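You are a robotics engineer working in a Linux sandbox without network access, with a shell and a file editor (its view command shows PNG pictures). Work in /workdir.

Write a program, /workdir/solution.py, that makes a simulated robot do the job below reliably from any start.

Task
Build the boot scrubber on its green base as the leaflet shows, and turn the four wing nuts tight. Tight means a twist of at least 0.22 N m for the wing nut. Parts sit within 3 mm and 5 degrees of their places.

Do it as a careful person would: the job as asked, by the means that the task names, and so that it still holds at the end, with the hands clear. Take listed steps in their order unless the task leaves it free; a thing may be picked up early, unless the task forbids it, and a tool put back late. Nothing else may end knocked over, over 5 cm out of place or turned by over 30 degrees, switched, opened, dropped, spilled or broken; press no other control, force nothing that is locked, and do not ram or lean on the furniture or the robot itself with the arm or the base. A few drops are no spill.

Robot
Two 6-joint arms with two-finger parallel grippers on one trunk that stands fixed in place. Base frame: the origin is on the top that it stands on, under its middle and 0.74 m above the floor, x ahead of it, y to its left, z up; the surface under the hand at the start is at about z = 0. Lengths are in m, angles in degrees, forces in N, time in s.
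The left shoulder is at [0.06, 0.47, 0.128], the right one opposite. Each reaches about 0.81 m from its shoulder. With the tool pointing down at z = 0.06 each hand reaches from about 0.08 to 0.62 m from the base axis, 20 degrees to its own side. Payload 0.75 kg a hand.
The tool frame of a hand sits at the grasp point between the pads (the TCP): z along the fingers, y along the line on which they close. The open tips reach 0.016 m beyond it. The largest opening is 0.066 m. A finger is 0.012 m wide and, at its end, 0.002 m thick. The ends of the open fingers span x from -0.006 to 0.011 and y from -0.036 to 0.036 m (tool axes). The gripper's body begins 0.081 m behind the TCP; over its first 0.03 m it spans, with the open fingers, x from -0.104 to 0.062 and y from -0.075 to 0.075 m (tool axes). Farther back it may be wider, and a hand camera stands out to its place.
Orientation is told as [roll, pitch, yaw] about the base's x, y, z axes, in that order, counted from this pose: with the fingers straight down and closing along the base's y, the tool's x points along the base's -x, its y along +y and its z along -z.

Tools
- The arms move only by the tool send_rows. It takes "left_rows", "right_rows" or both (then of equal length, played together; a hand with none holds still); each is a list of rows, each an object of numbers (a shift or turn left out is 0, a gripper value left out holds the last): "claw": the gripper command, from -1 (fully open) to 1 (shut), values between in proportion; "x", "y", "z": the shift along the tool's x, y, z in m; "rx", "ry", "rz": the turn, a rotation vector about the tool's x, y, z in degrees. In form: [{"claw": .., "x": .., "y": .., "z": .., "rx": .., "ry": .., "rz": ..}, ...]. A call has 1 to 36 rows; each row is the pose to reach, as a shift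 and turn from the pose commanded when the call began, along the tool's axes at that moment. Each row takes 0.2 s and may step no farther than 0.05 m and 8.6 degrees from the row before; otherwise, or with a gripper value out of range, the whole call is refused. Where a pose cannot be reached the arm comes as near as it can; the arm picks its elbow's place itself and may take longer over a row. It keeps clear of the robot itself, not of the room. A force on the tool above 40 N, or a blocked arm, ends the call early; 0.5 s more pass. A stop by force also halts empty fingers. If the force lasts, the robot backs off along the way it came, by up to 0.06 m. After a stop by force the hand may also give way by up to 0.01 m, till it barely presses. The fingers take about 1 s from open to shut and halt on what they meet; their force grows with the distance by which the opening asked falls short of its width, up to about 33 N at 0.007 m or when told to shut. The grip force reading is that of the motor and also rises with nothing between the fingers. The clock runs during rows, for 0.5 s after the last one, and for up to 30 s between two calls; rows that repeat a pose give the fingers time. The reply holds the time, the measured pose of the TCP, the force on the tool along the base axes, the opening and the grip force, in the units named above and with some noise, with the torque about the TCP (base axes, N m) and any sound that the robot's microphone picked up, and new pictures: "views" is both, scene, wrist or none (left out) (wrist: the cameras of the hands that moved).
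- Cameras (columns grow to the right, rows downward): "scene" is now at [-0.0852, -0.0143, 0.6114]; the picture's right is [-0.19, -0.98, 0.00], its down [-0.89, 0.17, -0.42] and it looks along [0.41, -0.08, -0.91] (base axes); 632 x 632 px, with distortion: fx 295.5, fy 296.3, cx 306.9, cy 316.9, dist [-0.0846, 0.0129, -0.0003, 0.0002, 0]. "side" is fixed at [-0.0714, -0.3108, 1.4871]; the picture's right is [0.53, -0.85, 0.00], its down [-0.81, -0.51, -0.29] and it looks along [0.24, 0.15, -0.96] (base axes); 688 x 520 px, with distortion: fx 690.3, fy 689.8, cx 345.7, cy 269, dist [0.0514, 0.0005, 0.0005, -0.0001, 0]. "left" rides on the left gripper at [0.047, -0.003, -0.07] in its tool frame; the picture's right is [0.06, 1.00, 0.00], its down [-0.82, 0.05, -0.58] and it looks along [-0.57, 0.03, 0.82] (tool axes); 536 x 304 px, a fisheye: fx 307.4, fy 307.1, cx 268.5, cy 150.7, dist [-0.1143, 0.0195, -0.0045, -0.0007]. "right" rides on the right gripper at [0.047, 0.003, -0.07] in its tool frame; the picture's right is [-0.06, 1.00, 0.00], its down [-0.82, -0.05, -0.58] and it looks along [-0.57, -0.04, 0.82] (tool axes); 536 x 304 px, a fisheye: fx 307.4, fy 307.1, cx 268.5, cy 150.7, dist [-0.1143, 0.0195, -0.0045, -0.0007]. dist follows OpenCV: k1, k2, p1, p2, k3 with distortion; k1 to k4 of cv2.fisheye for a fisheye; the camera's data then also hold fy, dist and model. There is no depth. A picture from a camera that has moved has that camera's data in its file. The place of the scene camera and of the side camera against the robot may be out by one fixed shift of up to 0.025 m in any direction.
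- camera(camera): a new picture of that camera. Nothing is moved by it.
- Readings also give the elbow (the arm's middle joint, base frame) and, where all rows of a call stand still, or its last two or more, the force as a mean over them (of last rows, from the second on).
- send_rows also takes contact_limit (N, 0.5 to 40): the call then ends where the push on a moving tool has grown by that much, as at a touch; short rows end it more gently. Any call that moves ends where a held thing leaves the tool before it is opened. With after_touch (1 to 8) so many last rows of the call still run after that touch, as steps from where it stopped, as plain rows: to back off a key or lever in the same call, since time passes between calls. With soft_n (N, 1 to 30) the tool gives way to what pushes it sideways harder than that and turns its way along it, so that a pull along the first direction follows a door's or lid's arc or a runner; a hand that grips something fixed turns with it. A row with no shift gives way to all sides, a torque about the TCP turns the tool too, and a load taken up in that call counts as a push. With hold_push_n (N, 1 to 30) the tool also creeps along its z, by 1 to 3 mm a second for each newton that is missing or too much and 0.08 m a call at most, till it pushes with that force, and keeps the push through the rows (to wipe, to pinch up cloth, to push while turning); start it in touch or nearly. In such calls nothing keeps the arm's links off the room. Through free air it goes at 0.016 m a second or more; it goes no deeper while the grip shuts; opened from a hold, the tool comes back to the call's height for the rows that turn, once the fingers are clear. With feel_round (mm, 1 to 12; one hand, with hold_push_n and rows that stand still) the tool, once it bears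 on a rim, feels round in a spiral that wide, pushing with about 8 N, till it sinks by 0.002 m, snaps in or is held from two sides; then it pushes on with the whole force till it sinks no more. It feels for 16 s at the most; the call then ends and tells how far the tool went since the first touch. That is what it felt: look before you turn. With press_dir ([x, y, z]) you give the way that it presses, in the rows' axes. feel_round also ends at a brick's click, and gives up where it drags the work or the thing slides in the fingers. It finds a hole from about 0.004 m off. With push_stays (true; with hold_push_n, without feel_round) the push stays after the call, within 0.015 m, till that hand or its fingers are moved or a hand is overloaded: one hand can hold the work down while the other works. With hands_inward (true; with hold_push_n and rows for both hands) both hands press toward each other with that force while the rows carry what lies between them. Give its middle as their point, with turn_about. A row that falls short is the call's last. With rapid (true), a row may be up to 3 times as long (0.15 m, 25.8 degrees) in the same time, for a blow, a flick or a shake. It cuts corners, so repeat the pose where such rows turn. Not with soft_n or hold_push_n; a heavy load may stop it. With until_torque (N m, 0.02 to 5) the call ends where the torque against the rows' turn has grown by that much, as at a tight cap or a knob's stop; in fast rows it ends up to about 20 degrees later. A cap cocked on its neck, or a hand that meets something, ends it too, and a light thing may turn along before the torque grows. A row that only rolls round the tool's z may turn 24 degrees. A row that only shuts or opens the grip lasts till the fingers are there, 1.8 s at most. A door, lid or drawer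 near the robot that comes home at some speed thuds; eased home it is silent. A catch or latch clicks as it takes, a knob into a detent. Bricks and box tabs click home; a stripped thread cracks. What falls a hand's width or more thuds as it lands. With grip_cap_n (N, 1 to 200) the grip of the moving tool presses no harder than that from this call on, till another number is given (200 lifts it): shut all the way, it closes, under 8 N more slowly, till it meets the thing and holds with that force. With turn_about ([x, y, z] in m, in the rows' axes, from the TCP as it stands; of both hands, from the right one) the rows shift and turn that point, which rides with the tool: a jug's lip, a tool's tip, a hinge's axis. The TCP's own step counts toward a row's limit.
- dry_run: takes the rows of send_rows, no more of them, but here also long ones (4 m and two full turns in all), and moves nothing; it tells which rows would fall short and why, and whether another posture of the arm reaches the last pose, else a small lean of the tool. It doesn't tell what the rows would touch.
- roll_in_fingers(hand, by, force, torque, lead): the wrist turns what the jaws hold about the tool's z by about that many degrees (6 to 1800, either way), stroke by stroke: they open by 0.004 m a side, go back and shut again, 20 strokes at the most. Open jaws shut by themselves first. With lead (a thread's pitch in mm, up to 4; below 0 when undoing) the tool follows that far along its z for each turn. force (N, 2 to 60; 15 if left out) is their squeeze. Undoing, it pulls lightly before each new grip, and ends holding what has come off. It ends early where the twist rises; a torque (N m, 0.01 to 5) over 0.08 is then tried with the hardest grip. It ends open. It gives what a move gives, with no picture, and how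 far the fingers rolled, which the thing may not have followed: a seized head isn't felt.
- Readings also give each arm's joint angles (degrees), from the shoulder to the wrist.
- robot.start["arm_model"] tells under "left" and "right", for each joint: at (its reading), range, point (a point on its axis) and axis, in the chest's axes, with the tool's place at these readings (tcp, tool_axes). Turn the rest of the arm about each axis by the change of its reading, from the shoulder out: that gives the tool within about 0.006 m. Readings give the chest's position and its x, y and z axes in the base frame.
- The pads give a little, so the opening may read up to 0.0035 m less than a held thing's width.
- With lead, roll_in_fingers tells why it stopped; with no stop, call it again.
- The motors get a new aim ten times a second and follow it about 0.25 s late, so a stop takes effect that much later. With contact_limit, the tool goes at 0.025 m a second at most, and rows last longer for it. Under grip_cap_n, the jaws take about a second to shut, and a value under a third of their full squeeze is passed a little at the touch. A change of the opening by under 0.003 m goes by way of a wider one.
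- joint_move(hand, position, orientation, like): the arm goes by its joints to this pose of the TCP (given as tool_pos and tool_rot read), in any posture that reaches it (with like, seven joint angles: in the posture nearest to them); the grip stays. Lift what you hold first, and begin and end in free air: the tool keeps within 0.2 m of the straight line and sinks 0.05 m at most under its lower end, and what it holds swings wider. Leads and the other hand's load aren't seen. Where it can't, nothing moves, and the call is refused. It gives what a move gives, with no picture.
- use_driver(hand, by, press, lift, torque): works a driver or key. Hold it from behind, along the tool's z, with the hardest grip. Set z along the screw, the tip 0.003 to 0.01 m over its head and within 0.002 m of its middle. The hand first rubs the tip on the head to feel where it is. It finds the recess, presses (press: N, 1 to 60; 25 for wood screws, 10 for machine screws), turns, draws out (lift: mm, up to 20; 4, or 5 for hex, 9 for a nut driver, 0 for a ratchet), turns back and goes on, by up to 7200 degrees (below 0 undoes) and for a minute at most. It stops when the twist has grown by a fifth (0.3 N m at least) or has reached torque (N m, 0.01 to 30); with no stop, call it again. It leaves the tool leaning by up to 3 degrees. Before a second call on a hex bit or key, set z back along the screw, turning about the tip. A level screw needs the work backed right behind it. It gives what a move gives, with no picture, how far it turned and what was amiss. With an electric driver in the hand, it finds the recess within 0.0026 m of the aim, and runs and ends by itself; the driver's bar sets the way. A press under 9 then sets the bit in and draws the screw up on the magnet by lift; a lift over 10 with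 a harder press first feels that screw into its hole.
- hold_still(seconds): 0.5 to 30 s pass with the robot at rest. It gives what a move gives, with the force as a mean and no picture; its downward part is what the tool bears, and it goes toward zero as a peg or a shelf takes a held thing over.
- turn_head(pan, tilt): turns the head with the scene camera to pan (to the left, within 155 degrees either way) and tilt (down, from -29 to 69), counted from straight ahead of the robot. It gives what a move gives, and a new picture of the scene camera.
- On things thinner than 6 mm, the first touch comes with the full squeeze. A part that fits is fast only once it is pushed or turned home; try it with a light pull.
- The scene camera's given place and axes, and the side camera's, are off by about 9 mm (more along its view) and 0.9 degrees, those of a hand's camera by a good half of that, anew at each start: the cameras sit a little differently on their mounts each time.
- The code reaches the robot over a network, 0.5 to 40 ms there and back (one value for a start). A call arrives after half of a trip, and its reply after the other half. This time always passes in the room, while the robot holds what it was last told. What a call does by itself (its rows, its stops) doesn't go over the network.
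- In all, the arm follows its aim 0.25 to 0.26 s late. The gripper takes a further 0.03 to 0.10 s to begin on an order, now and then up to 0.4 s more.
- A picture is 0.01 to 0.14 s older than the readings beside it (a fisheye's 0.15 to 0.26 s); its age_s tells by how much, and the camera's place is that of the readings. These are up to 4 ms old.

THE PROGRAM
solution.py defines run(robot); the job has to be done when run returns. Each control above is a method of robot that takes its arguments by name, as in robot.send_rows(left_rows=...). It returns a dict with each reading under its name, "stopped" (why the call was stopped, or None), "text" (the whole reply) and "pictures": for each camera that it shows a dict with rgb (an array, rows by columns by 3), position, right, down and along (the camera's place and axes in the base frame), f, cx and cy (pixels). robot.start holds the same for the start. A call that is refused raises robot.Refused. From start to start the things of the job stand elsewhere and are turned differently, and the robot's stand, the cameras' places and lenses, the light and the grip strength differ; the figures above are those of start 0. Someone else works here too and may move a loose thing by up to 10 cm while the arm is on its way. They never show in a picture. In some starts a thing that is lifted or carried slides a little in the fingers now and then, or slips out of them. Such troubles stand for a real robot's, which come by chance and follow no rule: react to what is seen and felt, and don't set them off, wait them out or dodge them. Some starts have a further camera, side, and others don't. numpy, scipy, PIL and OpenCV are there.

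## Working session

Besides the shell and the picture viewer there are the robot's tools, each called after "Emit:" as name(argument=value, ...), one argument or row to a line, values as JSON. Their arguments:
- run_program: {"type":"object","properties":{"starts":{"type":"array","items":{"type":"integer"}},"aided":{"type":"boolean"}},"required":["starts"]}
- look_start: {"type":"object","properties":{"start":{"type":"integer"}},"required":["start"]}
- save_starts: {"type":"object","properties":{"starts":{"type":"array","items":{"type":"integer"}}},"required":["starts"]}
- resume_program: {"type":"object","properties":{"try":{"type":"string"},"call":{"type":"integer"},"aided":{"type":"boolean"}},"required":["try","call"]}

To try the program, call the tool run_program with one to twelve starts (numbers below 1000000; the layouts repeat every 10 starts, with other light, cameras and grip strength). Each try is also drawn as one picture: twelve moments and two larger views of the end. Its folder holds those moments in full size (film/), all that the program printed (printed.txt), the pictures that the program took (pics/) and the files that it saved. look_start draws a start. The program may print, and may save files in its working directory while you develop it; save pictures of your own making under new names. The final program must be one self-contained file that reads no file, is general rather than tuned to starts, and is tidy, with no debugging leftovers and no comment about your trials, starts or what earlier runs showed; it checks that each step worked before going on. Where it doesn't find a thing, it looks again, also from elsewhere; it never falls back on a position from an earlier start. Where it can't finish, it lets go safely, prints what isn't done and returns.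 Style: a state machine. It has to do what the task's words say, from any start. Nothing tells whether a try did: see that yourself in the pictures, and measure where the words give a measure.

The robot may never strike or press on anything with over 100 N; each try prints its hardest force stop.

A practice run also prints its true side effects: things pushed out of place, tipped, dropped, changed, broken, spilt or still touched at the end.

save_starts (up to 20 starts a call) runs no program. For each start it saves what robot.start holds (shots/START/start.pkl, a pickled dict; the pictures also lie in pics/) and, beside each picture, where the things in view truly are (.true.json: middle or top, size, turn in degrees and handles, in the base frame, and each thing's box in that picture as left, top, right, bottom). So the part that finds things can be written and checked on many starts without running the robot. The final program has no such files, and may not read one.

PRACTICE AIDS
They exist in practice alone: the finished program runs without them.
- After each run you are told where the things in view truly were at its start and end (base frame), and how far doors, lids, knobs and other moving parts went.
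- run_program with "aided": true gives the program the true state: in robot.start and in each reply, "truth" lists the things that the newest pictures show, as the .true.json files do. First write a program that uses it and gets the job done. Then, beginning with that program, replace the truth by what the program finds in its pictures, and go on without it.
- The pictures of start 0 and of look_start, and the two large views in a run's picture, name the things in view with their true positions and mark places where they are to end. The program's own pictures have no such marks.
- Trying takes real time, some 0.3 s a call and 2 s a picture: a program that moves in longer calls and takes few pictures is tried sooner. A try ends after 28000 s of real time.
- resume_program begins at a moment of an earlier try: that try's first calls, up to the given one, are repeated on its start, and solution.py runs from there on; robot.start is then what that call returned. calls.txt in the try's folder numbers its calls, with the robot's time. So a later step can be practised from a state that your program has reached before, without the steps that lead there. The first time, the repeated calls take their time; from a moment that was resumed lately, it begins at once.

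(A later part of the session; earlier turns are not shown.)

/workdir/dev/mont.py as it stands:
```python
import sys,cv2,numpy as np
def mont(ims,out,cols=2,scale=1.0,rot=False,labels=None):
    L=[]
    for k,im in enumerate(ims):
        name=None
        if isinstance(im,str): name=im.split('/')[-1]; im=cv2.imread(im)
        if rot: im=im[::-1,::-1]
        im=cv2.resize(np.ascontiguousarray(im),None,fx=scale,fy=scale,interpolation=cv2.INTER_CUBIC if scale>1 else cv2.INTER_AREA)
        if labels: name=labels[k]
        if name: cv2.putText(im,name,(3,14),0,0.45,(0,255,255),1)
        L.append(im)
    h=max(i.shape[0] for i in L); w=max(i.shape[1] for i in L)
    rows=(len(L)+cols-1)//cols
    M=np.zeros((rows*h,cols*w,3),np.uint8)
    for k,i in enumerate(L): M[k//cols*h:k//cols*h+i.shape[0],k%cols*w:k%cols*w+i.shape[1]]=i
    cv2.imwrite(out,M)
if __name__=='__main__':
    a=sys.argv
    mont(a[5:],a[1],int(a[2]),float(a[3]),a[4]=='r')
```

```bash
cd /workdir/runs; sed -n 1590,1636p 020_start30/log.txt | grep -v "^ " | cut -c1-200; echo; sed -n 1400,1426p 020_start34/log.txt | grep -v "^ " | cut -c1-200
```

```text
[1308 3089 c74] stock win(140,-274) win(719,-207)
[1308 3089 c74] == inspect right wing nut seat 0 tilt 0 at [ 140. -275.    0.] 68 to [ 248. -260.]
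[1310 3098 c74]   go_and_see r True
[1311 3098 c74]   pinpoint False [ 140. -275.    0.] 67.5
[1312 3101 c74]   go_and_see r True
[1313 3101 c74]   pinpoint False [ 140. -275.    0.] 67.5
[1313 3101 c74] == choose
[1313 3101 c74] == search
[1318 3116 c75] stock win(279,-676) win(703,-203)
[1318 3116 c75] == choose
[1318 3116 c75] == inspect right wing nut seat 0 tilt 0 at [ 279. -676.    0.] 85 to [ 248. -260.]
[1319 3120 c75]   go_and_see r True
[1320 3120 c75]    fit d1320_6_pinpoint.jpg 36/73 | -0.6 -0.3 0.0 -0.0 0.0 2.5
[1320 3120 c75]   pinpoint True [ 276.  -672.9    0. ] 71.2
[1320 3120 c75] == grasp right wing nut seat 0 tilt 0 at [ 276. -673.    0.] 71 to [ 248. -260.]
[1322 3125 c75]    fit d1322_7_still_there.jpg 39/79 | 0.5 0.3 -0.1 0.0 0.0 0.1
[1322 3125 c75]   still_there True
[1323 3126 c75]      glide r z 58.9 err [-0.1 -1.8  0.5 -0.2 -0.1 -0.5] F [0.2, -0.9, 2.0] o 31.0 
[1324 3128 c75]      glide r z 58.9 err [-0.7 -0.6 -0.1 -0.   0.2 -0. ] F [0.4, 0.0, 2.3] o 31.0 
[1325 3131 c75]      glide r z 23.9 err [ 0.5  0.4  0.1 -0.1  0.1  0.2] F [0.1, -1.0, 1.8] o 31.0 
[1326 3132 c75]      glide r z 18.9 err [-0.6  0.3  0.3 -0.2 -0.1  0.1] F [0.6, -0.6, 1.0] o 31.0 
[1327 3133 c75]      open r 0.0 -> 15.8
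[1328 3136 c75]      glide r z 82.7 err [-1.2 -0.1 -1.4 -0.  -0.  -0.3] F [0.9, -0.6, -2.8] o 15.8 
[1328 3136 c75] == bring
[1332 3160 c75]   go_and_see l True
[1332 3160 c75] == align
[1334 3160 c75]    fit d1334_8_measure_held.jpg 8/23 60/68 | 0.2 -0.7 -0.3 0.1 0.0 0.0
[1334 3160 c76]    fit d1334_9_measure_held.jpg 68/91 7/11 0/3 34/44 8/23 59/67 | 0.2 0.6 0.1 -0.0 -0.0 -0.1 | 0.3 0.2 -0.4 0.1 0.9 0.5 | -0.0 -0.1 -0.1 -0.0 -0.0 0.0
[1334 3160 c76]   held 0.71 True from target [ 2.2  1.5 36.   0.  -5.1 -0. ] in hand [-0.7  0.7 -1.4 -0.2  4.6 12.5]
[1335 3161 c76]      glide r z 165.3 err [-0.   0.8 -0.4  0.1  0.2 -0.1] F [-3.2, -3.7, -2.0] o 15.8 
[1336 3163 c76]      glide r z 151.4 err [ 0.8  1.3  1.2  0.2  0.  -0.2] F [1.0, 0.5, 4.5] o 15.8 
[1338 3163 c76]    fit d1338_0_measure_held.jpg 9/23 60/67 | 0.2 -0.7 -0.3 0.1 0.0 0.0
[1338 3163 c76]    fit d1338_1_measure_held.jpg 65/94 5/9 0/0 36/46 9/23 59/67 | -0.5 0.5 0.0 -0.0 0.0 -0.1 | -1.2 -0.4 1.1 -0.3 -0.6 -0.4 | 0.2 -0.0 -0.0 -0.0 0.0 0.0
[1338 3163 c76]   held 0.66 True from target [ 2.4  2.5 26.  -0.  -3.4  0. ] in hand [-2.8  0.4 -4.  -0.3  7.9 11.9]
[1338 3163 c76] == insert
[1339 3165 c76]      glide r z 143.9 err [ 2.6 -0.6  6.2  0.9 -1.1 -0.5] F [-0.1, -1.9, 15.9] o 15.8 
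[1340 3168 c76]      glide r z 140.9 err [ 2.7 -0.5  9.   1.  -1.1 -0.2] F [2.4, -4.9, 27.0] o 15.8 
[1341 3170 c76]      glide r z 140.9 err [ 2.7 -0.5  8.9  0.9 -1.1 -0.5] F [-0.8, -9.0, 26.3] o 15.8 
[1342 3173 c76]      glide r z 140.9 err [ 2.8 -0.4  8.8  1.  -1.2 -0.2] F [1.4, -8.5, 32.8] o 15.8 
[1343 3175 c76]      glide r z 140.9 err [ 2.8 -0.4  8.7  1.  -1.3 -0.2] F [1.1, -9.6, 35.1] o 15.8 
[1344 3178 c76] !! send_rows stopped in row 13 (right hand): the force on the tool passed its limit at 43 N (the readin {'stops so far': '1, the hardest at 43 N'} []
[1344 3178 c76]      glide r z 133.4 err [ 3.1 -0.7 16.6  1.3 -1.8 -0.1] F [1.3, -1.0, 3.3] o 15.8 STOP
[1346 3178 c76]    fit d1346_2_measure_held.jpg 13/23 64/66 | 1.5 -0.5 -0.1 0.0 0.3 0.1
[1346 3178 c76]    fit d1346_3_measure_held.jpg 64/96 1/8 0/1 38/44 12/23 64/66 | 0.1 0.5 0.2 -0.0 0.0 -0.0 | 0.8 -0.5 -0.4 -0.3 -0.2 0.3 | 0.1 -0.1 -0.1 -0.0 0.0 0.0
[1346 3178 c76]   held 0.62 True from target [ 4.2  0.8 23.3  0.9 -1.7 -0. ] in hand [-3.7  0.3 -4.   0.1  7.8 12.2]
[1346 3178 c76]   on_pegs False
[1347 3186 c76] !! send_rows  {'stops so far': '1, the hardest at 43 N'} []

Refused: row 1 steps farther than a row can; nothing moved

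[1057 2297 c62] == recover
[1058 2300 c62]      glide r z 164.2 err [-0.2 -0.3 -1.4 -0.5  0.3 -0.4] F [1.6, 1.1, -2.0] o 15.3 
[1059 2303 c62]      glide r z 182.8 err [-1.  -1.  -3.  -0.2  0.2 -0.2] F [-0.2, -0.5, -2.5] o 15.3 
[1059 2303 c62] == lay_down
[1060 2308 c62] !! send_rows stopped in row 23 (right hand): the force on the tool passed its limit at 40 N (the readin {'stops so far': '1, the hardest at 40 N'} []
[1060 2308 c62] SETBACK lay_down Setback('the right arm was stopped on its way') 
[1060 2308 c62] == recover
```

```bash
cd /workdir/runs; grep -B22 -m2 "SETBACK" 020_start31/log.txt | cut -c1-200;  grep -B14 -m3 "SETBACK" 020_start35/log.txt | cut -c1-200; head -12 020_start38/log.txt | cut -c1-200
```

```text
[82 180 c5]      open l 32.0 -> 32.0
[82 180 c5] == verify
[83 184 c5]      glide l z 103.9 err [-0.2  0.8  0.3  0.2  0.2  0.2] F [-0.1, -0.1, -2.3] o 32.0 
[85 184 c6]    fit d085_1_verify.jpg 27/28 74/75 87/103 185/201 | 0.5 -0.1 0.5 -0.0 -0.6 -0.5 | 0.3 -0.1 0.0 0.0 0.0 0.0 | 0.0 -0.2 -0.1 -0.0 0.0 -0.0
[85 184 c6] == choose
[85 184 c6] == inspect left red sole brush seat 1 tilt 0 at [167. 352.   0.] 11 to [265. 124.]
[86 190 c6]   go_and_see l True
[87 190 c6]    fit d087_2_pinpoint.jpg 98/113 | 0.2 -0.7 0.0 -0.0 -0.0 -0.4
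[87 190 c6]   pinpoint True [164. 351.   0.] 7.9
[87 190 c6] == grasp left red sole brush seat 1 tilt 0 at [164. 351.   0.] 8 to [265. 124.]
[89 194 c6]    fit d089_3_still_there.jpg 22/23 | 0.2 -0.2 0.1 0.0 -0.0 -0.3
[89 194 c6]    agree 0.86 still_there
[89 194 c6]   still_there True
[90 196 c6]      glide l z 63.1 err [ 0.1  0.3 -0.2 -0.1 -0.   0.4] F [0.9, 0.0, 1.9] o 42.0 
[91 197 c6] !! send_rows  {} ['left hand out of reach, approached as far as the arm can']
[91 197 c6]      glide l z 28.1 err [-0.   0.1 24.5 -0.   0.   0.4] F [0.0, -0.3, 1.6] o 42.0 
[93 199 c6] !! send_rows  {} ['left hand out of reach, approached as far as the arm can']
[93 199 c6]      glide l z 23.1 err [ 0.1 -0.  28.7 -0.1 -0.1  0.5] F [0.0, 0.4, 0.3] o 42.0 
[95 201 c6] !! send_rows  {} ['left hand out of reach, approached as far as the arm can']
[95 201 c6]      glide l z 23.1 err [ 0.5 -0.7 28.  -0.2 -0.2  0.6] F [0.9, -0.9, 1.0] o 42.0 
[97 202 c6] !! send_rows  {} ['left hand out of reach, approached as far as the arm can']
[97 202 c6]      glide l z 23.1 err [ 1.  -1.1 27.1 -0.2 -0.3  0.6] F [0.3, -0.2, 1.9] o 42.0 
[97 202 c6] SETBACK grasp Setback('the fingers did not get down') 
--
[98 203 c6]      open l 50.0 -> 49.8
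[99 206 c6]      glide l z 69.6 err [-1.2  0.7  0.3  0.3  0.1 -0. ] F [0.3, -0.9, -2.2] o 50.0 
[100 208 c6]      glide l z 90.0 err [-0.7  0.4 -0.2  0.1  0.1 -0.1] F [-0.2, -0.4, -2.5] o 50.0 
[100 208 c6] == choose
[107 232 c7] stock sid(174,-180) sid(204,-80) red(531,392) red(166,350) bla(147,283) cov(291,-280) cov(291,-339) scr(392,451) scr(445,363) spa(393,-40) spa(439,-436) spa(445,-160) spa(533,132) win(371
[107 232 c7] == inspect left red sole brush seat 1 tilt 0 at [167. 350.   0.] 11 to [265. 124.]
[108 238 c7]   go_and_see l True
[109 238 c7]    fit d109_4_pinpoint.jpg 107/115 | -0.2 -0.2 0.3 0.0 -0.0 -0.6
[109 238 c7]   pinpoint True [164.4 351.5   0.3] 7.6
[109 238 c7] == grasp left red sole brush seat 1 tilt 0 at [164. 351.   0.] 8 to [265. 124.]
[111 241 c7]    fit d111_5_still_there.jpg 20/23 | -0.3 0.2 -0.1 0.0 0.0 0.1
[111 241 c7]    agree 0.86 still_there
[111 241 c7]   still_there True
[112 243 c7]      glide l z 63.2 err [ 0.  -0.8 -2.4  0.3 -0.  -0.4] F [0.4, 0.4, 2.1] o 42.0 
[113 244 c7] !! send_rows  {} ['left hand out of reach, approached as far as the arm can']
[113 244 c7]      glide l z 28.2 err [-0.9  0.3 26.4  0.3 -0.  -0.3] F [-0.7, -1.8, 1.1] o 42.0 
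[115 246 c7] !! send_rows  {} ['left hand out of reach, approached as far as the arm can']
[115 246 c7]      glide l z 23.2 err [-0.8  0.1 30.2  0.2 -0.1 -0.3] F [1.2, -1.1, 1.8] o 42.0 
[117 248 c7] !! send_rows  {} ['left hand out of reach, approached as far as the arm can']
[117 248 c7]      glide l z 23.2 err [-0.1 -0.6 29.3  0.1 -0.3 -0.3] F [0.3, 0.1, 1.8] o 42.0 
[119 249 c7] !! send_rows  {} ['left hand out of reach, approached as far as the arm can']
[119 249 c7]      glide l z 23.2 err [ 0.2 -0.7 28.3  0.  -0.3 -0.4] F [0.5, -0.7, 1.4] o 42.0 
[119 249 c7] SETBACK grasp Setback('the fingers did not get down') 
[121 268 c7]    fit d121_4_still_there.jpg 19/25 | -0.1 -0.2 -0.0 -0.0 0.0 0.0
[121 268 c7]    agree 0.83 still_there
[121 268 c7]   still_there True
[122 269 c7]      glide l z 63.1 err [ 0.4  0.4  0.6 -0.2 -0.   0. ] F [1.8, -0.6, 1.8] o 41.9 
[123 272 c7]      glide l z 28.1 err [-0.   0.2 -0.1  0.2 -0.2  0.1] F [0.7, -0.3, 2.7] o 41.9 
[124 274 c7]      glide l z 23.1 err [-0.1 -0.2 -0.1  0.1  0.4 -0. ] F [0.1, -0.7, 2.9] o 41.9 
[125 275 c7]      open l 0.0 -> 27.2
[126 278 c7]      glide l z 87.4 err [-0.3  1.1 -0.  -0.  -0.2  0. ] F [1.5, 0.8, -3.9] o 21.1 
[126 278 c7] == bring
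[128 286 c7]   go_and_see r True
[128 286 c7] == align
[130 286 c7]    fit d130_5_measure_held.jpg 146/199 | -0.2 -0.3 -0.4 0.1 -0.0 0.0
[130 286 c7]    fit d130_6_measure_held.jpg 4/34 15/64 76/76 160/214 | -0.2 0.4 0.3 -0.1 -0.0 0.1 | 1.7 0.0 -0.2 0.1 -0.6 -0.1 | -0.0 0.0 -0.1 -0.0 0.0 0.0
[130 286 c7]   held 0.19 True from target [ -1.6  -2.4  70.9  -0.3 -17.7  -0.1] in hand [ 2.5 -0.4  6.6 -0.  17.6 -0. ]
[130 286 c7] SETBACK align Setback('the red sole brush is not seen in the fingers') 
--
[421 943 c24]   go_and_see r True
[422 943 c24]    fit d422_2_pinpoint.jpg 49/58 | 0.1 2.0 -1.0 0.0 -0.0 1.2
[422 943 c24]   pinpoint True [139.6   3.8  -1. ] 1.2
[422 943 c24] == grasp right spacer tube seat 2 tilt 0 at [140.   4.  -1.] 1 to [386. -57.]
[424 945 c24]    fit d424_3_still_there.jpg 55/60 | 0.2 0.2 0.2 -0.0 -0.0 0.0
[424 945 c24]    agree 0.66 still_there
[424 945 c24]   still_there True
[425 947 c24]      glide r z 71.1 err [-1.  -2.5 -2.2 -0.7  0.2  0.2] F [-0.2, -1.3, 1.2] o 38.1 
[426 948 c24]      glide r z 71.1 err [ 0.7  1.7  1.2  0.3 -0.2  0. ] F [0.6, 2.1, -1.9] o 38.1 
[427 950 c24]      glide r z 71.1 err [-0.4  0.2 -0.   0.1  0.1 -0.1] F [0.3, 5.2, -0.5] o 38.1 
[428 953 c24]      glide r z 36.1 err [ 0.2  0.1 -0.5 -0.  -0.1  0.2] F [0.8, 0.1, 1.3] o 38.1 
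[429 954 c24]      glide r z 31.1 err [ 3.1 -0.6  0.1  0.   0.  -0.4] F [-0.6, -0.2, 1.8] o 38.1 
[430 956 c24]      glide r z 31.1 err [-1.5  0.4 -1.1  0.1  0.  -0.1] F [0.6, -0.4, 1.6] o 38.1 
[431 957 c24]      glide r z 31.1 err [ 6.6 -1.4 -0.8 -0.1  0.1 -0.6] F [-1.5, -1.0, -0.2] o 38.1 
[431 957 c24] SETBACK grasp Setback('the fingers did not get down') 
--
[440 983 c25] stock sid(386,-228) sid(292,-124) cov(183,-244) cov(201,-300) spa(140,3) win(475,124) win(391,-456) win(479,-140) win(571,298)
[440 983 c25] == inspect right spacer tube seat 2 tilt 0 at [140.   3.   0.] 0 to [386. -57.]
[442 997 c25]   go_and_see r True
[443 997 c25]    fit d443_4_pinpoint.jpg 48/60 | 0.2 1.5 -0.7 0.1 -0.0 -0.3
[443 997 c25]   pinpoint True [139.7   4.4  -0.7] -0.3
[443 997 c25] == grasp right spacer tube seat 2 tilt 0 at [140.   4.  -1.] 0 to [386. -57.]
[445 999 c25]    fit d445_5_still_there.jpg 53/59 | -0.0 -0.9 -0.1 0.0 -0.0 0.0
[445 999 c25]    agree 0.63 still_there
[445 999 c25]   still_there True
[446 1000 c25]      glide r z 71.2 err [-1.2 -0.3 -1.4 -0.1  0.2  0.3] F [0.9, 0.4, 1.8] o 38.1 
[447 1003 c25]      glide r z 36.2 err [-0.3 -0.4 -0.3 -0.1 -0.1 -0.1] F [0.0, 0.0, 1.1] o 38.1 
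[448 1005 c25]      glide r z 31.2 err [ 5.5 -1.8 -1.4 -0.2  0.  -0.6] F [0.2, 0.8, 1.1] o 38.1 
[449 1007 c25]      glide r z 31.2 err [-0.9  0.7  0.6 -0.1 -0.1  0.1] F [0.2, -2.4, -0.9] o 38.1 
[450 1008 c25]      glide r z 31.2 err [ 3.2 -0.2  0.9 -0.2 -0.1 -0.4] F [0.1, 3.3, -1.8] o 38.1 
[450 1008 c25] SETBACK grasp Setback('the fingers did not get down') 
[0 0 c0] == get_ready
[8 11 c1]    fit sight_fingers 41/135 13/135 41/132 37/133 42/122 43/122 | 2.6 3.9 12.3 -0.2 -0.2 -0.3
[8 11 c1] SETBACK get_ready Setback('the fingers were not seen') 
[8 11 c1] == recover
[8 11 c1] == get_ready
[15 21 c1]    fit sight_fingers 38/118 1/118 4/116 6/118 1/110 3/113 | 5.6 -5.6 4.3 0.1 -0.0 -0.2
[15 21 c1] SETBACK get_ready Setback('the fingers were not seen') 
[15 21 c1] == recover
[15 21 c1] == get_ready
[22 30 c1]    fit sight_fingers 40/133 8/134 39/130 7/131 42/120 8/121 | 2.2 2.3 12.1 -0.4 0.4 -0.8
[22 30 c1] SETBACK get_ready Setback('the fingers were not seen') 
[22 30 c1] == recover
```

```bash
cd /workdir/runs; ls 020_start38/pics | head -20 | tr '\n' ' '; grep -A40 -m1 "inspect left scraper bar seat .* at \[6" 020_start36/log.txt | cut -c1-180; grep -B8 -A3 "^\[354" 020_start39/log.txt | cut -c1-180 | head -24; grep -A9 "^\[577.*inspect" 020_start30/log.txt | cut -c1-180; cd 020_start38/pics; python3 ../../../dev/mont.py /workdir/v/a.jpg 3 1 n $(ls *left*.png | head -7 | tail -6)
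```

```text
000_left.json 000_left.png 000_right.json 000_right.png 000_scene.json 000_scene.png 000_side.json 000_side.png 005_left.json 005_left.png 007_left.json 007_left.png 009_left.json 009_left.png 014_left.json 014_left.png 016_left.json 016_left.png 018_left.json 018_left.png [247 526 c15] == inspect left scraper bar seat 0 tilt 8 at [623. 249.   0.] -180 to [247. 149.]
[248 530 c15]   go_and_see l True
[249 530 c15]   pinpoint False [623.5 248.9   0. ] -179.5
[250 534 c15]   go_and_see l True
[251 534 c15]   pinpoint False [623.5 248.9   0. ] -179.5
[251 534 c15] == choose
[258 564 c16] stock sid(332,-128) sid(294,-36) cov(307,-236) cov(299,-288) spa(421,-240) spa(447,-323) spa(515,-144) spa(451,-32) win(375,-368) win(503,-48) win(483,-248) win(627,4
[258 564 c16] == search
[263 579 c17] stock sid(328,-128) sid(290,-36) cov(297,-231) cov(307,-296) spa(419,-238) spa(447,-323) spa(515,-144) spa(456,-32) win(375,-372) win(487,-248) win(507,-48) win(627,4
[263 579 c17] == choose
[263 579 c17] == search
[265 584 c17] == choose
[265 584 c17] == inspect left scraper bar seat None tilt 45 at [743. 249.   0.] -180 to [440. 375.]
[266 586 c17]   go_and_see l True
[267 586 c17]   pinpoint False [743.5 248.9   0. ] -179.5
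[267 586 c17]   go_and_see l False
[267 586 c17] == choose
[273 605 c18] stock sid(328,-128) sid(290,-36) cov(295,-231) cov(307,-296) spa(421,-240) spa(447,-323) spa(513,-144) spa(458,-32) win(375,-368) win(487,-248) win(507,-48) win(627,4
[273 605 c18] == search
[273 605 c18] SETBACK search Setback('no scraper bar is found that can be taken') 
[273 605 c18] == recover
[273 605 c18] == choose
[276 611 c18] stock sid(328,-128) sid(290,-36) cov(307,-236) cov(299,-288) scr(623,248) spa(419,-240) spa(449,-323) spa(511,-144) spa(456,-32) win(487,-248) win(375,-368) win(507,-
[276 611 c18] == inspect left scraper bar seat 0 tilt 8 at [623. 249.   0.] -180 to [247. 149.]
[278 620 c18]   go_and_see l True
[279 620 c18]   pinpoint False [623.5 248.9   0. ] -179.5
[280 625 c18]   go_and_see l True
[281 625 c19]   pinpoint False [623.5 248.9   0. ] -179.5
[281 625 c19] == choose
[286 640 c19] stock sid(330,-128) sid(290,-36) cov(305,-236) cov(299,-288) spa(421,-240) spa(447,-323) spa(511,-144) spa(455,-32) win(371,-368) win(491,-252) win(503,-48) win(627,4
[286 640 c19] == search
[291 655 c20] stock sid(332,-128) sid(290,-36) cov(303,-236) cov(307,-292) spa(419,-238) spa(447,-322) spa(515,-144) spa(453,-32) win(375,-372) win(491,-252) win(503,-48) win(627,4
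[291 655 c20] == choose
[291 655 c20] == search
[293 660 c20] == choose
[293 660 c20] == inspect left scraper bar seat None tilt 26 at [735. 244.   0.] 178 to [440. 375.]
[294 662 c20]   go_and_see l True
[295 662 c20]   pinpoint False [735.4 244.5   0. ] 178.2
[296 666 c20]   go_and_see l True
[297 666 c20]   pinpoint False [735.4 244.5   0. ] 178.2
[297 666 c20] == choose
[344 704 c19]      open l 25.8 -> 26.3
[344 704 c19] == verify
[345 708 c19]      glide l z 178.6 err [ 0.1 -0.2 -4.6  0.1  0.1  0. ] F [-0.5, -0.5, -2.8] o 26.3 
[347 708 c19]    fit d347_4_verify.jpg 7/18 21/21 116/135 74/77 | -0.2 0.6 0.8 0.3 0.1 0.0 | -0.1 -0.3 0.2 0.0 0.1 -0.0 | -0.2 -0.1 0.0 0.0 -0.0 -0.0
[347 708 c19] == choose
[347 708 c19] == inspect left spacer tube seat None tilt 26 at [590.  61.   0.] 0 to [400. 275.]
[347 708 c19]   go_and_see l False
[347 708 c19] == choose
[354 735 c20] stock sid(335,-156) sid(266,-255) cov(309,-327) cov(309,-388) win(466,-132) win(495,107) win(339,-484) win(499,63)
[354 735 c20] == search
[359 750 c20] stock sid(335,-156) sid(267,-254) cov(311,-388) cov(309,-327) win(503,59) win(495,107) win(335,-484) win(462,-136)
[359 750 c20] == choose
[359 750 c20] == search
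[577 1360 c37] == inspect right spacer tube seat 0 tilt 0 at [ 421. -374.    0.] 0 to [ 248. -260.]
[577 1360 c37]   go_and_see r False
[577 1360 c37] == choose
[584 1388 c37] stock sid(290,-336) sid(289,-439) cov(235,-564) spa(583,-99) win(399,-536) win(719,-203) win(495,-360) win(427,220)
[584 1388 c37] == inspect right spacer tube seat 0 tilt 16 at [ 583. -100.    0.] 0 to [ 248. -260.]
[586 1401 c38]   go_and_see r True
[587 1401 c38]    fit d587_2_pinpoint.jpg 49/59 | 1.0 0.2 0.1 -0.0 -0.0 -0.1
[587 1401 c38]   pinpoint True [579.2 -99.9   0.1] -0.1
[587 1401 c38] == grasp right spacer tube seat 0 tilt 16 at [ 579. -100.    0.] 0 to [ 248. -260.]
[589 1402 c38]    fit d589_3_still_there.jpg 48/59 | -0.2 -0.6 -0.1 0.0 -0.0 0.0
```

View /workdir/v/a.jpg

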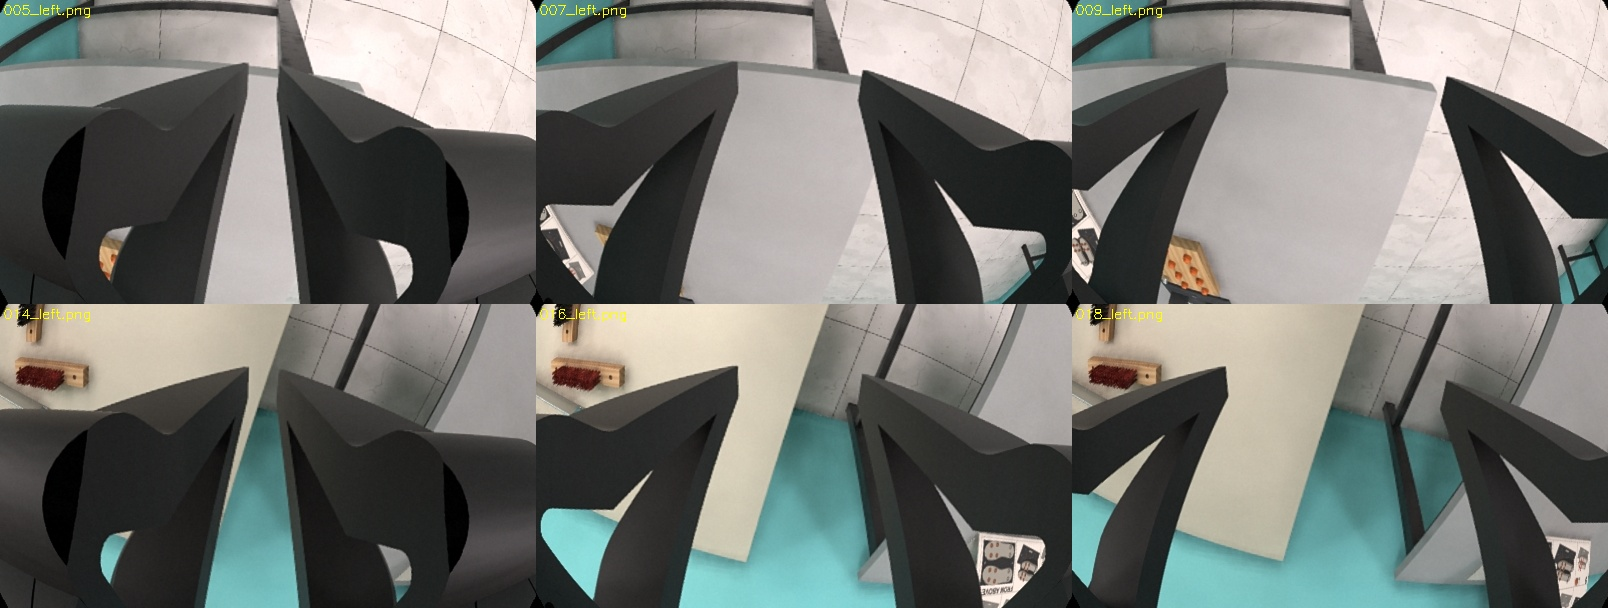

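```bash
cd /workdir/runs; grep -h "sight_fingers" 020_start3[0-79]/log.txt | cut -c1-160; cat 020_start38/pics/005_left.json; sed -n 1,12p 020_start38/calls.txt | cut -c1-200; cd 020_start36; ls pics | grep -E "^(24[89]|25[0-3]).*png"
```

```text
[8 11 c1]    fit sight_fingers 79/130 69/129 81/127 83/128 78/119 78/118 | 0.8 4.8 9.4 0.2 0.3 0.0
[16 23 c1]    fit sight_fingers 69/108 66/106 70/107 41/108 69/101 65/104 | 0.7 -0.0 -3.8 0.4 0.1 0.2
[9 16 c1]    fit sight_fingers 55/103 64/104 54/104 67/104 59/100 67/100 | 1.1 1.0 -7.2 0.0 -0.1 0.0
[18 32 c1]    fit sight_fingers 85/133 71/132 85/130 83/131 82/120 83/122 | -0.5 -1.4 12.2 0.9 -0.4 0.2
[8 13 c1]    fit sight_fingers 72/114 73/115 74/115 75/114 73/110 72/108 | 1.1 1.2 1.3 0.9 -0.2 -0.3
[17 29 c1]    fit sight_fingers 67/107 64/105 68/106 65/107 67/100 67/104 | 2.7 5.1 -4.5 0.3 0.5 -0.5
[9 16 c1]    fit sight_fingers 37/97 61/98 62/98 63/98 55/95 63/95 | 2.3 5.3 -13.3 -0.1 0.2 0.2
[18 31 c1]    fit sight_fingers 68/109 63/110 70/110 64/109 69/106 69/104 | -3.3 4.0 -1.9 -0.0 -0.4 0.3
[9 15 c1]    fit sight_fingers 49/104 67/106 55/106 69/105 54/103 67/100 | -2.2 2.5 -6.0 0.3 0.1 0.2
[18 32 c1]    fit sight_fingers 76/120 65/119 77/118 66/118 75/112 74/113 | -1.4 -0.9 4.9 0.3 -0.3 -0.1
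[9 16 c1]    fit sight_fingers 66/107 66/106 68/106 69/106 65/101 69/103 | 3.8 2.7 -5.3 0.5 -0.2 -0.2
[18 32 c1]    fit sight_fingers 69/108 64/105 69/105 66/108 66/99 70/106 | 6.4 2.7 -3.6 0.0 0.0 0.2
[9 17 c1]    fit sight_fingers 60/109 37/111 64/110 71/109 59/107 70/104 | -1.1 0.9 -2.6 0.2 -0.1 0.3
[17 30 c1]    fit sight_fingers 73/114 61/113 73/112 60/113 71/106 72/109 | 2.4 2.8 1.3 0.8 -0.1 -0.3
{"position": [0.0446, 0.6721, 0.2701], "right": [-0.9885, -0.1513, -0.0005], "down": [-0.1239, 0.8071, 0.5773], "along": [-0.0869, 0.5707, -0.8166], "f": 307.4, "cx": 268.5, "cy": 150.7, "fy": 307.1, "dist": [-0.1143, 0.0195, -0.0045, -0.0007], "model": "fisheye", "age_s": 0.223}1 0.8 s joint_move
2 6.1 s send_rows
3 8.0 s send_rows
4 8.0 s camera
5 9.6 s send_rows
6 9.6 s camera
7 11.1 s send_rows
8 11.1 s camera
9 15.9 s send_rows
10 17.6 s send_rows
11 17.6 s camera
12 19.1 s send_rows
248_scene.png
250_left.png
252_left.png
```

```bash
cd /workdir/runs/020_start36/pics; python3 ../../../dev/mont.py /workdir/v/a.jpg 2 1.4 n 250_left.png 252_left.png 268_left.png 280_left.png; cd ../../020_start33; ls pics | grep -E "^(16[0-9]|17[0-9]).*png" | tr '\n' ' '; sed -n 168,200p log.txt | cut -c1-200
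```

```text
160_right.png 164_left.png 165_right.png 169_left.png 170_right.png 173_left.png 174_right.png 177_left.png 178_right.png [156 304 c8]    fit d156_7_still_there.jpg 24/24 | 0.0 0.2 -0.0 0.0 -0.0 -0.1
[156 304 c8]    agree 0.85 still_there
[156 304 c8]   still_there True
[157 306 c8]      glide l z 62.6 err [ 0.6  0.2 -0.4  0.   0.3 -0.1] F [0.0, -0.7, 1.5] o 42.0 
[158 309 c8]      glide l z 27.6 err [ 0.2 -0.1  0.2  0.1 -0.1 -0.4] F [1.3, -0.6, 1.9] o 42.0 
[159 310 c8]      glide l z 22.6 err [-0.6  0.4 -0.1 -0.  -0.3  0.4] F [0.3, 0.0, 1.2] o 42.0 
[160 312 c8]      open l 0.0 -> 27.0
[161 314 c8]      glide l z 87.0 err [-1.3 -0.5 -0.3  0.  -0.1  0. ] F [-0.4, 0.0, -3.4] o 27.0 
[161 314 c8] == bring
[162 316 c8] !! send_rows stopped in row 9 (left hand): the held thing left the tool; the commanded pose is now the  {} []
[162 316 c8] SETBACK bring Setback('the left arm was stopped on its way') 
[162 316 c8] == recover
[163 317 c8]      open l 8.0 -> 8.1
[163 317 c8] == choose
[170 341 c9] stock sid(322,-48) sid(296,-136) red(255,551) cov(195,-296) cov(183,-240) scr(428,487) scr(575,393) spa(361,-272) spa(379,-339) spa(505,-166) spa(505,20) win(375,-219) win(491,-316) win(5
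[170 341 c9] == inspect left red sole brush seat 0 tilt 0 at [255. 552.   0.] 168 to [311. 126.]
[171 345 c9]   go_and_see l True
[172 345 c9]    fit d172_8_pinpoint.jpg 7/87 | -0.6 0.3 -0.1 -0.0 0.0 -0.3
[172 345 c9]   pinpoint False [255. 552.   0.] 168.5
[173 351 c9]   go_and_see l True
[174 351 c9]   pinpoint False [255. 552.   0.] 168.5
[174 351 c9] == choose
[178 363 c10] stock sid(322,-48) sid(296,-136) cov(183,-240) cov(195,-296) scr(428,485) scr(577,395) spa(361,-272) spa(381,-341) spa(503,-164) spa(507,20) win(379,-215) win(491,-316) win(509,-73)
[178 363 c10] == search
[183 377 c10] stock sid(298,-136) sid(322,-48) cov(183,-240) cov(195,-296) scr(428,485) scr(579,397) spa(360,-270) spa(379,-339) spa(503,20) spa(511,-168) win(375,-219) win(503,-71) win(491,-316)
[183 377 c10] == choose
[183 377 c10] == search
[228 502 c13] == choose
[228 502 c13] == search
[228 502 c13] SETBACK search Setback('no red sole brush is found that can be taken') 
[228 502 c13] == recover
[228 502 c13] == choose
[233 517 c13] stock sid(322,-48) sid(298,-136) red(251,553) cov(183,-240) cov(195,-296) scr(428,483) scr(579,397) spa(363,-272) spa(381,-341) spa(503,20) spa(509,-166) win(375,-219) win(491,-316) win([ WARN:0@0.057] global loadsave.cpp:275 findDecoder imread_('268_left.png'): can't open/read file: check file path/integrity
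Traceback (most recent call last):
  File "/workdir/runs/020_start36/pics/../../../dev/mont.py", line 19, in <module>
    mont(a[5:],a[1],int(a[2]),float(a[3]),a[4]=='r')
    ~~~~^^^^^^^^^^^^^^^^^^^^^^^^^^^^^^^^^^^^^^^^^^^^
  File "/workdir/runs/020_start36/pics/../../../dev/mont.py", line 8, in mont
    im=cv2.resize(np.ascontiguousarray(im),None,fx=scale,fy=scale,interpolation=cv2.INTER_CUBIC if scale>1 else cv2.INTER_AREA)
cv2.error: OpenCV(4.12.0) :-1: error: (-5:Bad argument) in function 'resize'
> Overload resolution failed:
>  - src data type = object is not supported
>  - Expected Ptr<cv::UMat> for argument 'src'
```

View /workdir/v/a.jpg

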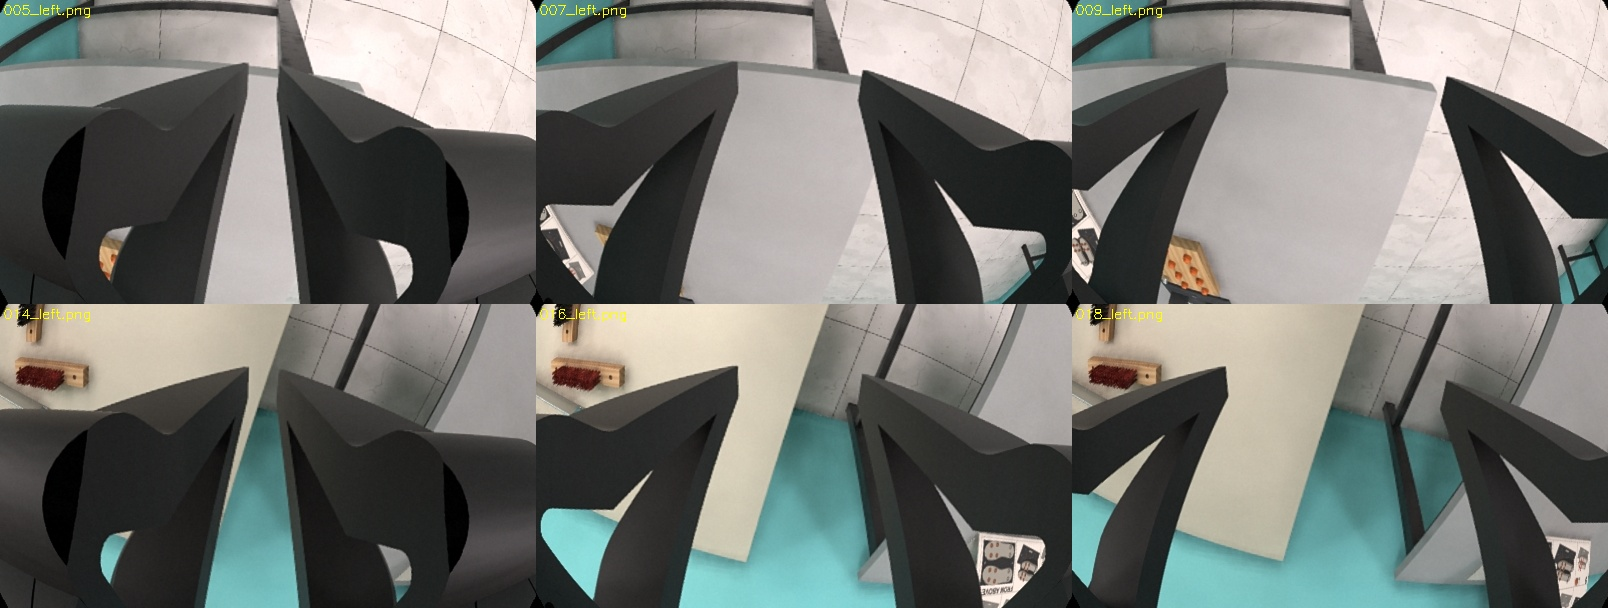

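```bash
cd /workdir/runs/020_start36/pics; ls | grep -E "^(2[4-8][0-9]).*png" | tr '\n' ' '; python3 ../../../dev/mont.py /workdir/v/a.jpg 2 1.4 n 250_left.png 252_left.png ../../020_start33/pics/173_left.png ../../020_start33/pics/177_left.png
```

```text
240_right.png 246_scene.png 247_scene.png 248_scene.png 250_left.png 252_left.png 262_left.png 263_right.png 266_left.png 267_right.png 271_left.png 272_right.png 276_left.png 277_right.png 280_left.png 281_right.png 283_left.png 285_left.png 
```

View /workdir/v/a.jpg

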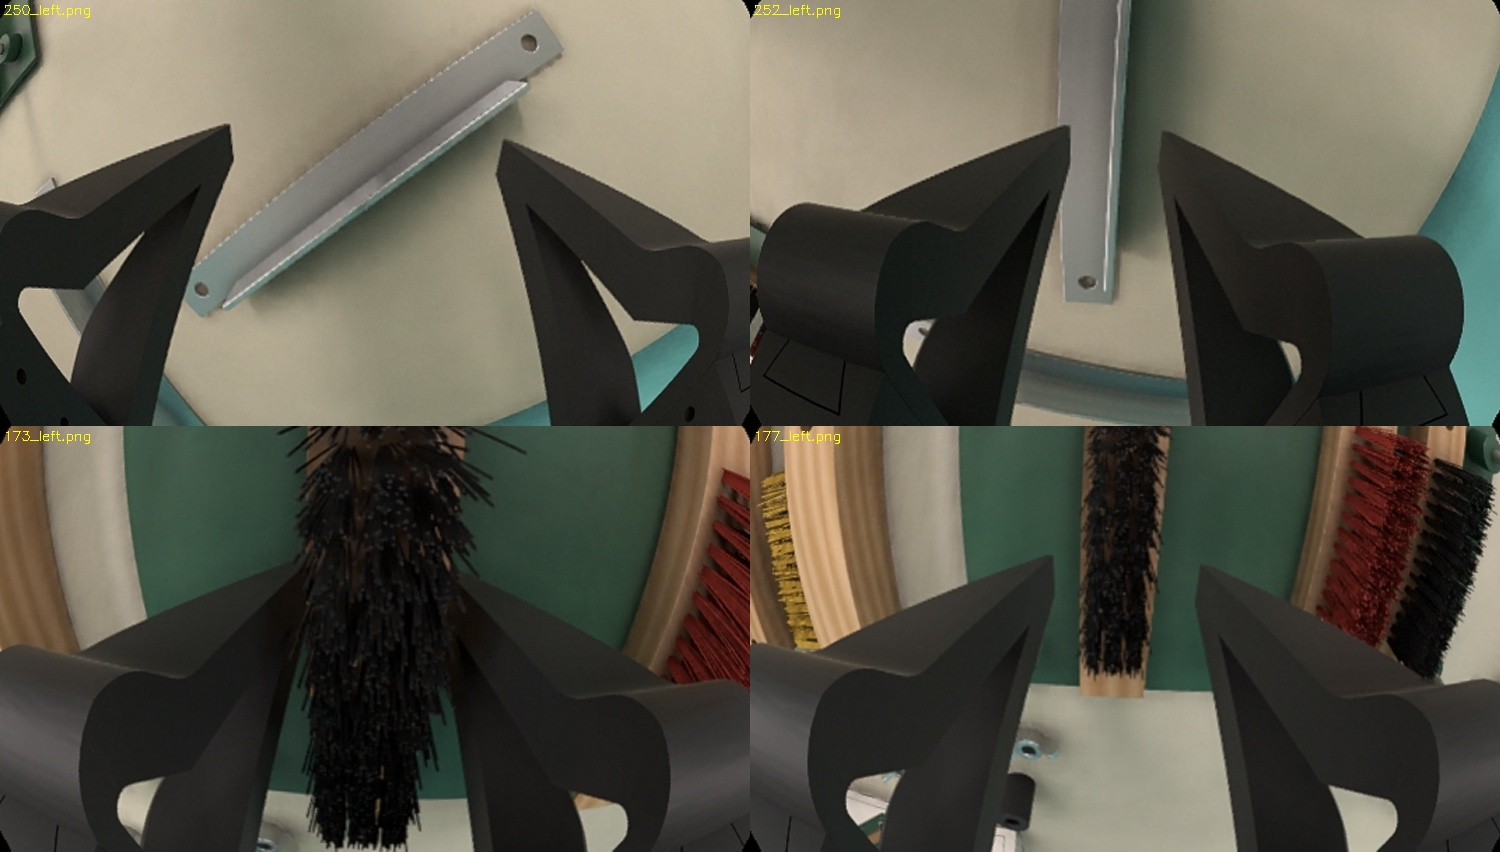

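```bash
cd /workdir/dev; cat >> lib.py <<'E'
def pics_of(run):
    """my call counter -> picture file"""
    d='/workdir/runs/'+run; files=sorted((f for f in glob.glob(d+'/pics/*.png') if not os.path.basename(f).startswith('000')),key=lambda f:int(os.path.basename(f).split('_')[0]))
    calls=[int(l.split()[0]) for l in open(d+'/calls.txt') if l.split()[-1] in('camera','turn_head')]
    return dict(zip(calls,files)),len(calls),len(files)
def load_pic(f):
    p=json.load(open(f[:-4]+'.json')); p['rgb']=cv2.imread(f)[...,::-1]; return p
E
python3 - <<'E'
from lib import *
P,a,b=pics_of('020_start36'); print(a,b,[(k,os.path.basename(v)) for k,v in P.items() if 240<k<270])
Q,a,b=pics_of('020_start33'); print(a,b)
mont([P[249],P[251],Q[172],Q[174]],'/workdir/v/a.jpg',2,1.4)
E
```

```text
210 210 [(242, '276_left.png'), (243, '277_right.png'), (246, '280_left.png'), (247, '281_right.png'), (249, '283_left.png'), (251, '285_left.png'), (256, '291_scene.png'), (257, '292_scene.png'), (258, '293_scene.png'), (261, '296_scene.png'), (262, '297_scene.png'), (263, '298_scene.png'), (265, '300_left.png'), (267, '302_left.png')]
260 260
```

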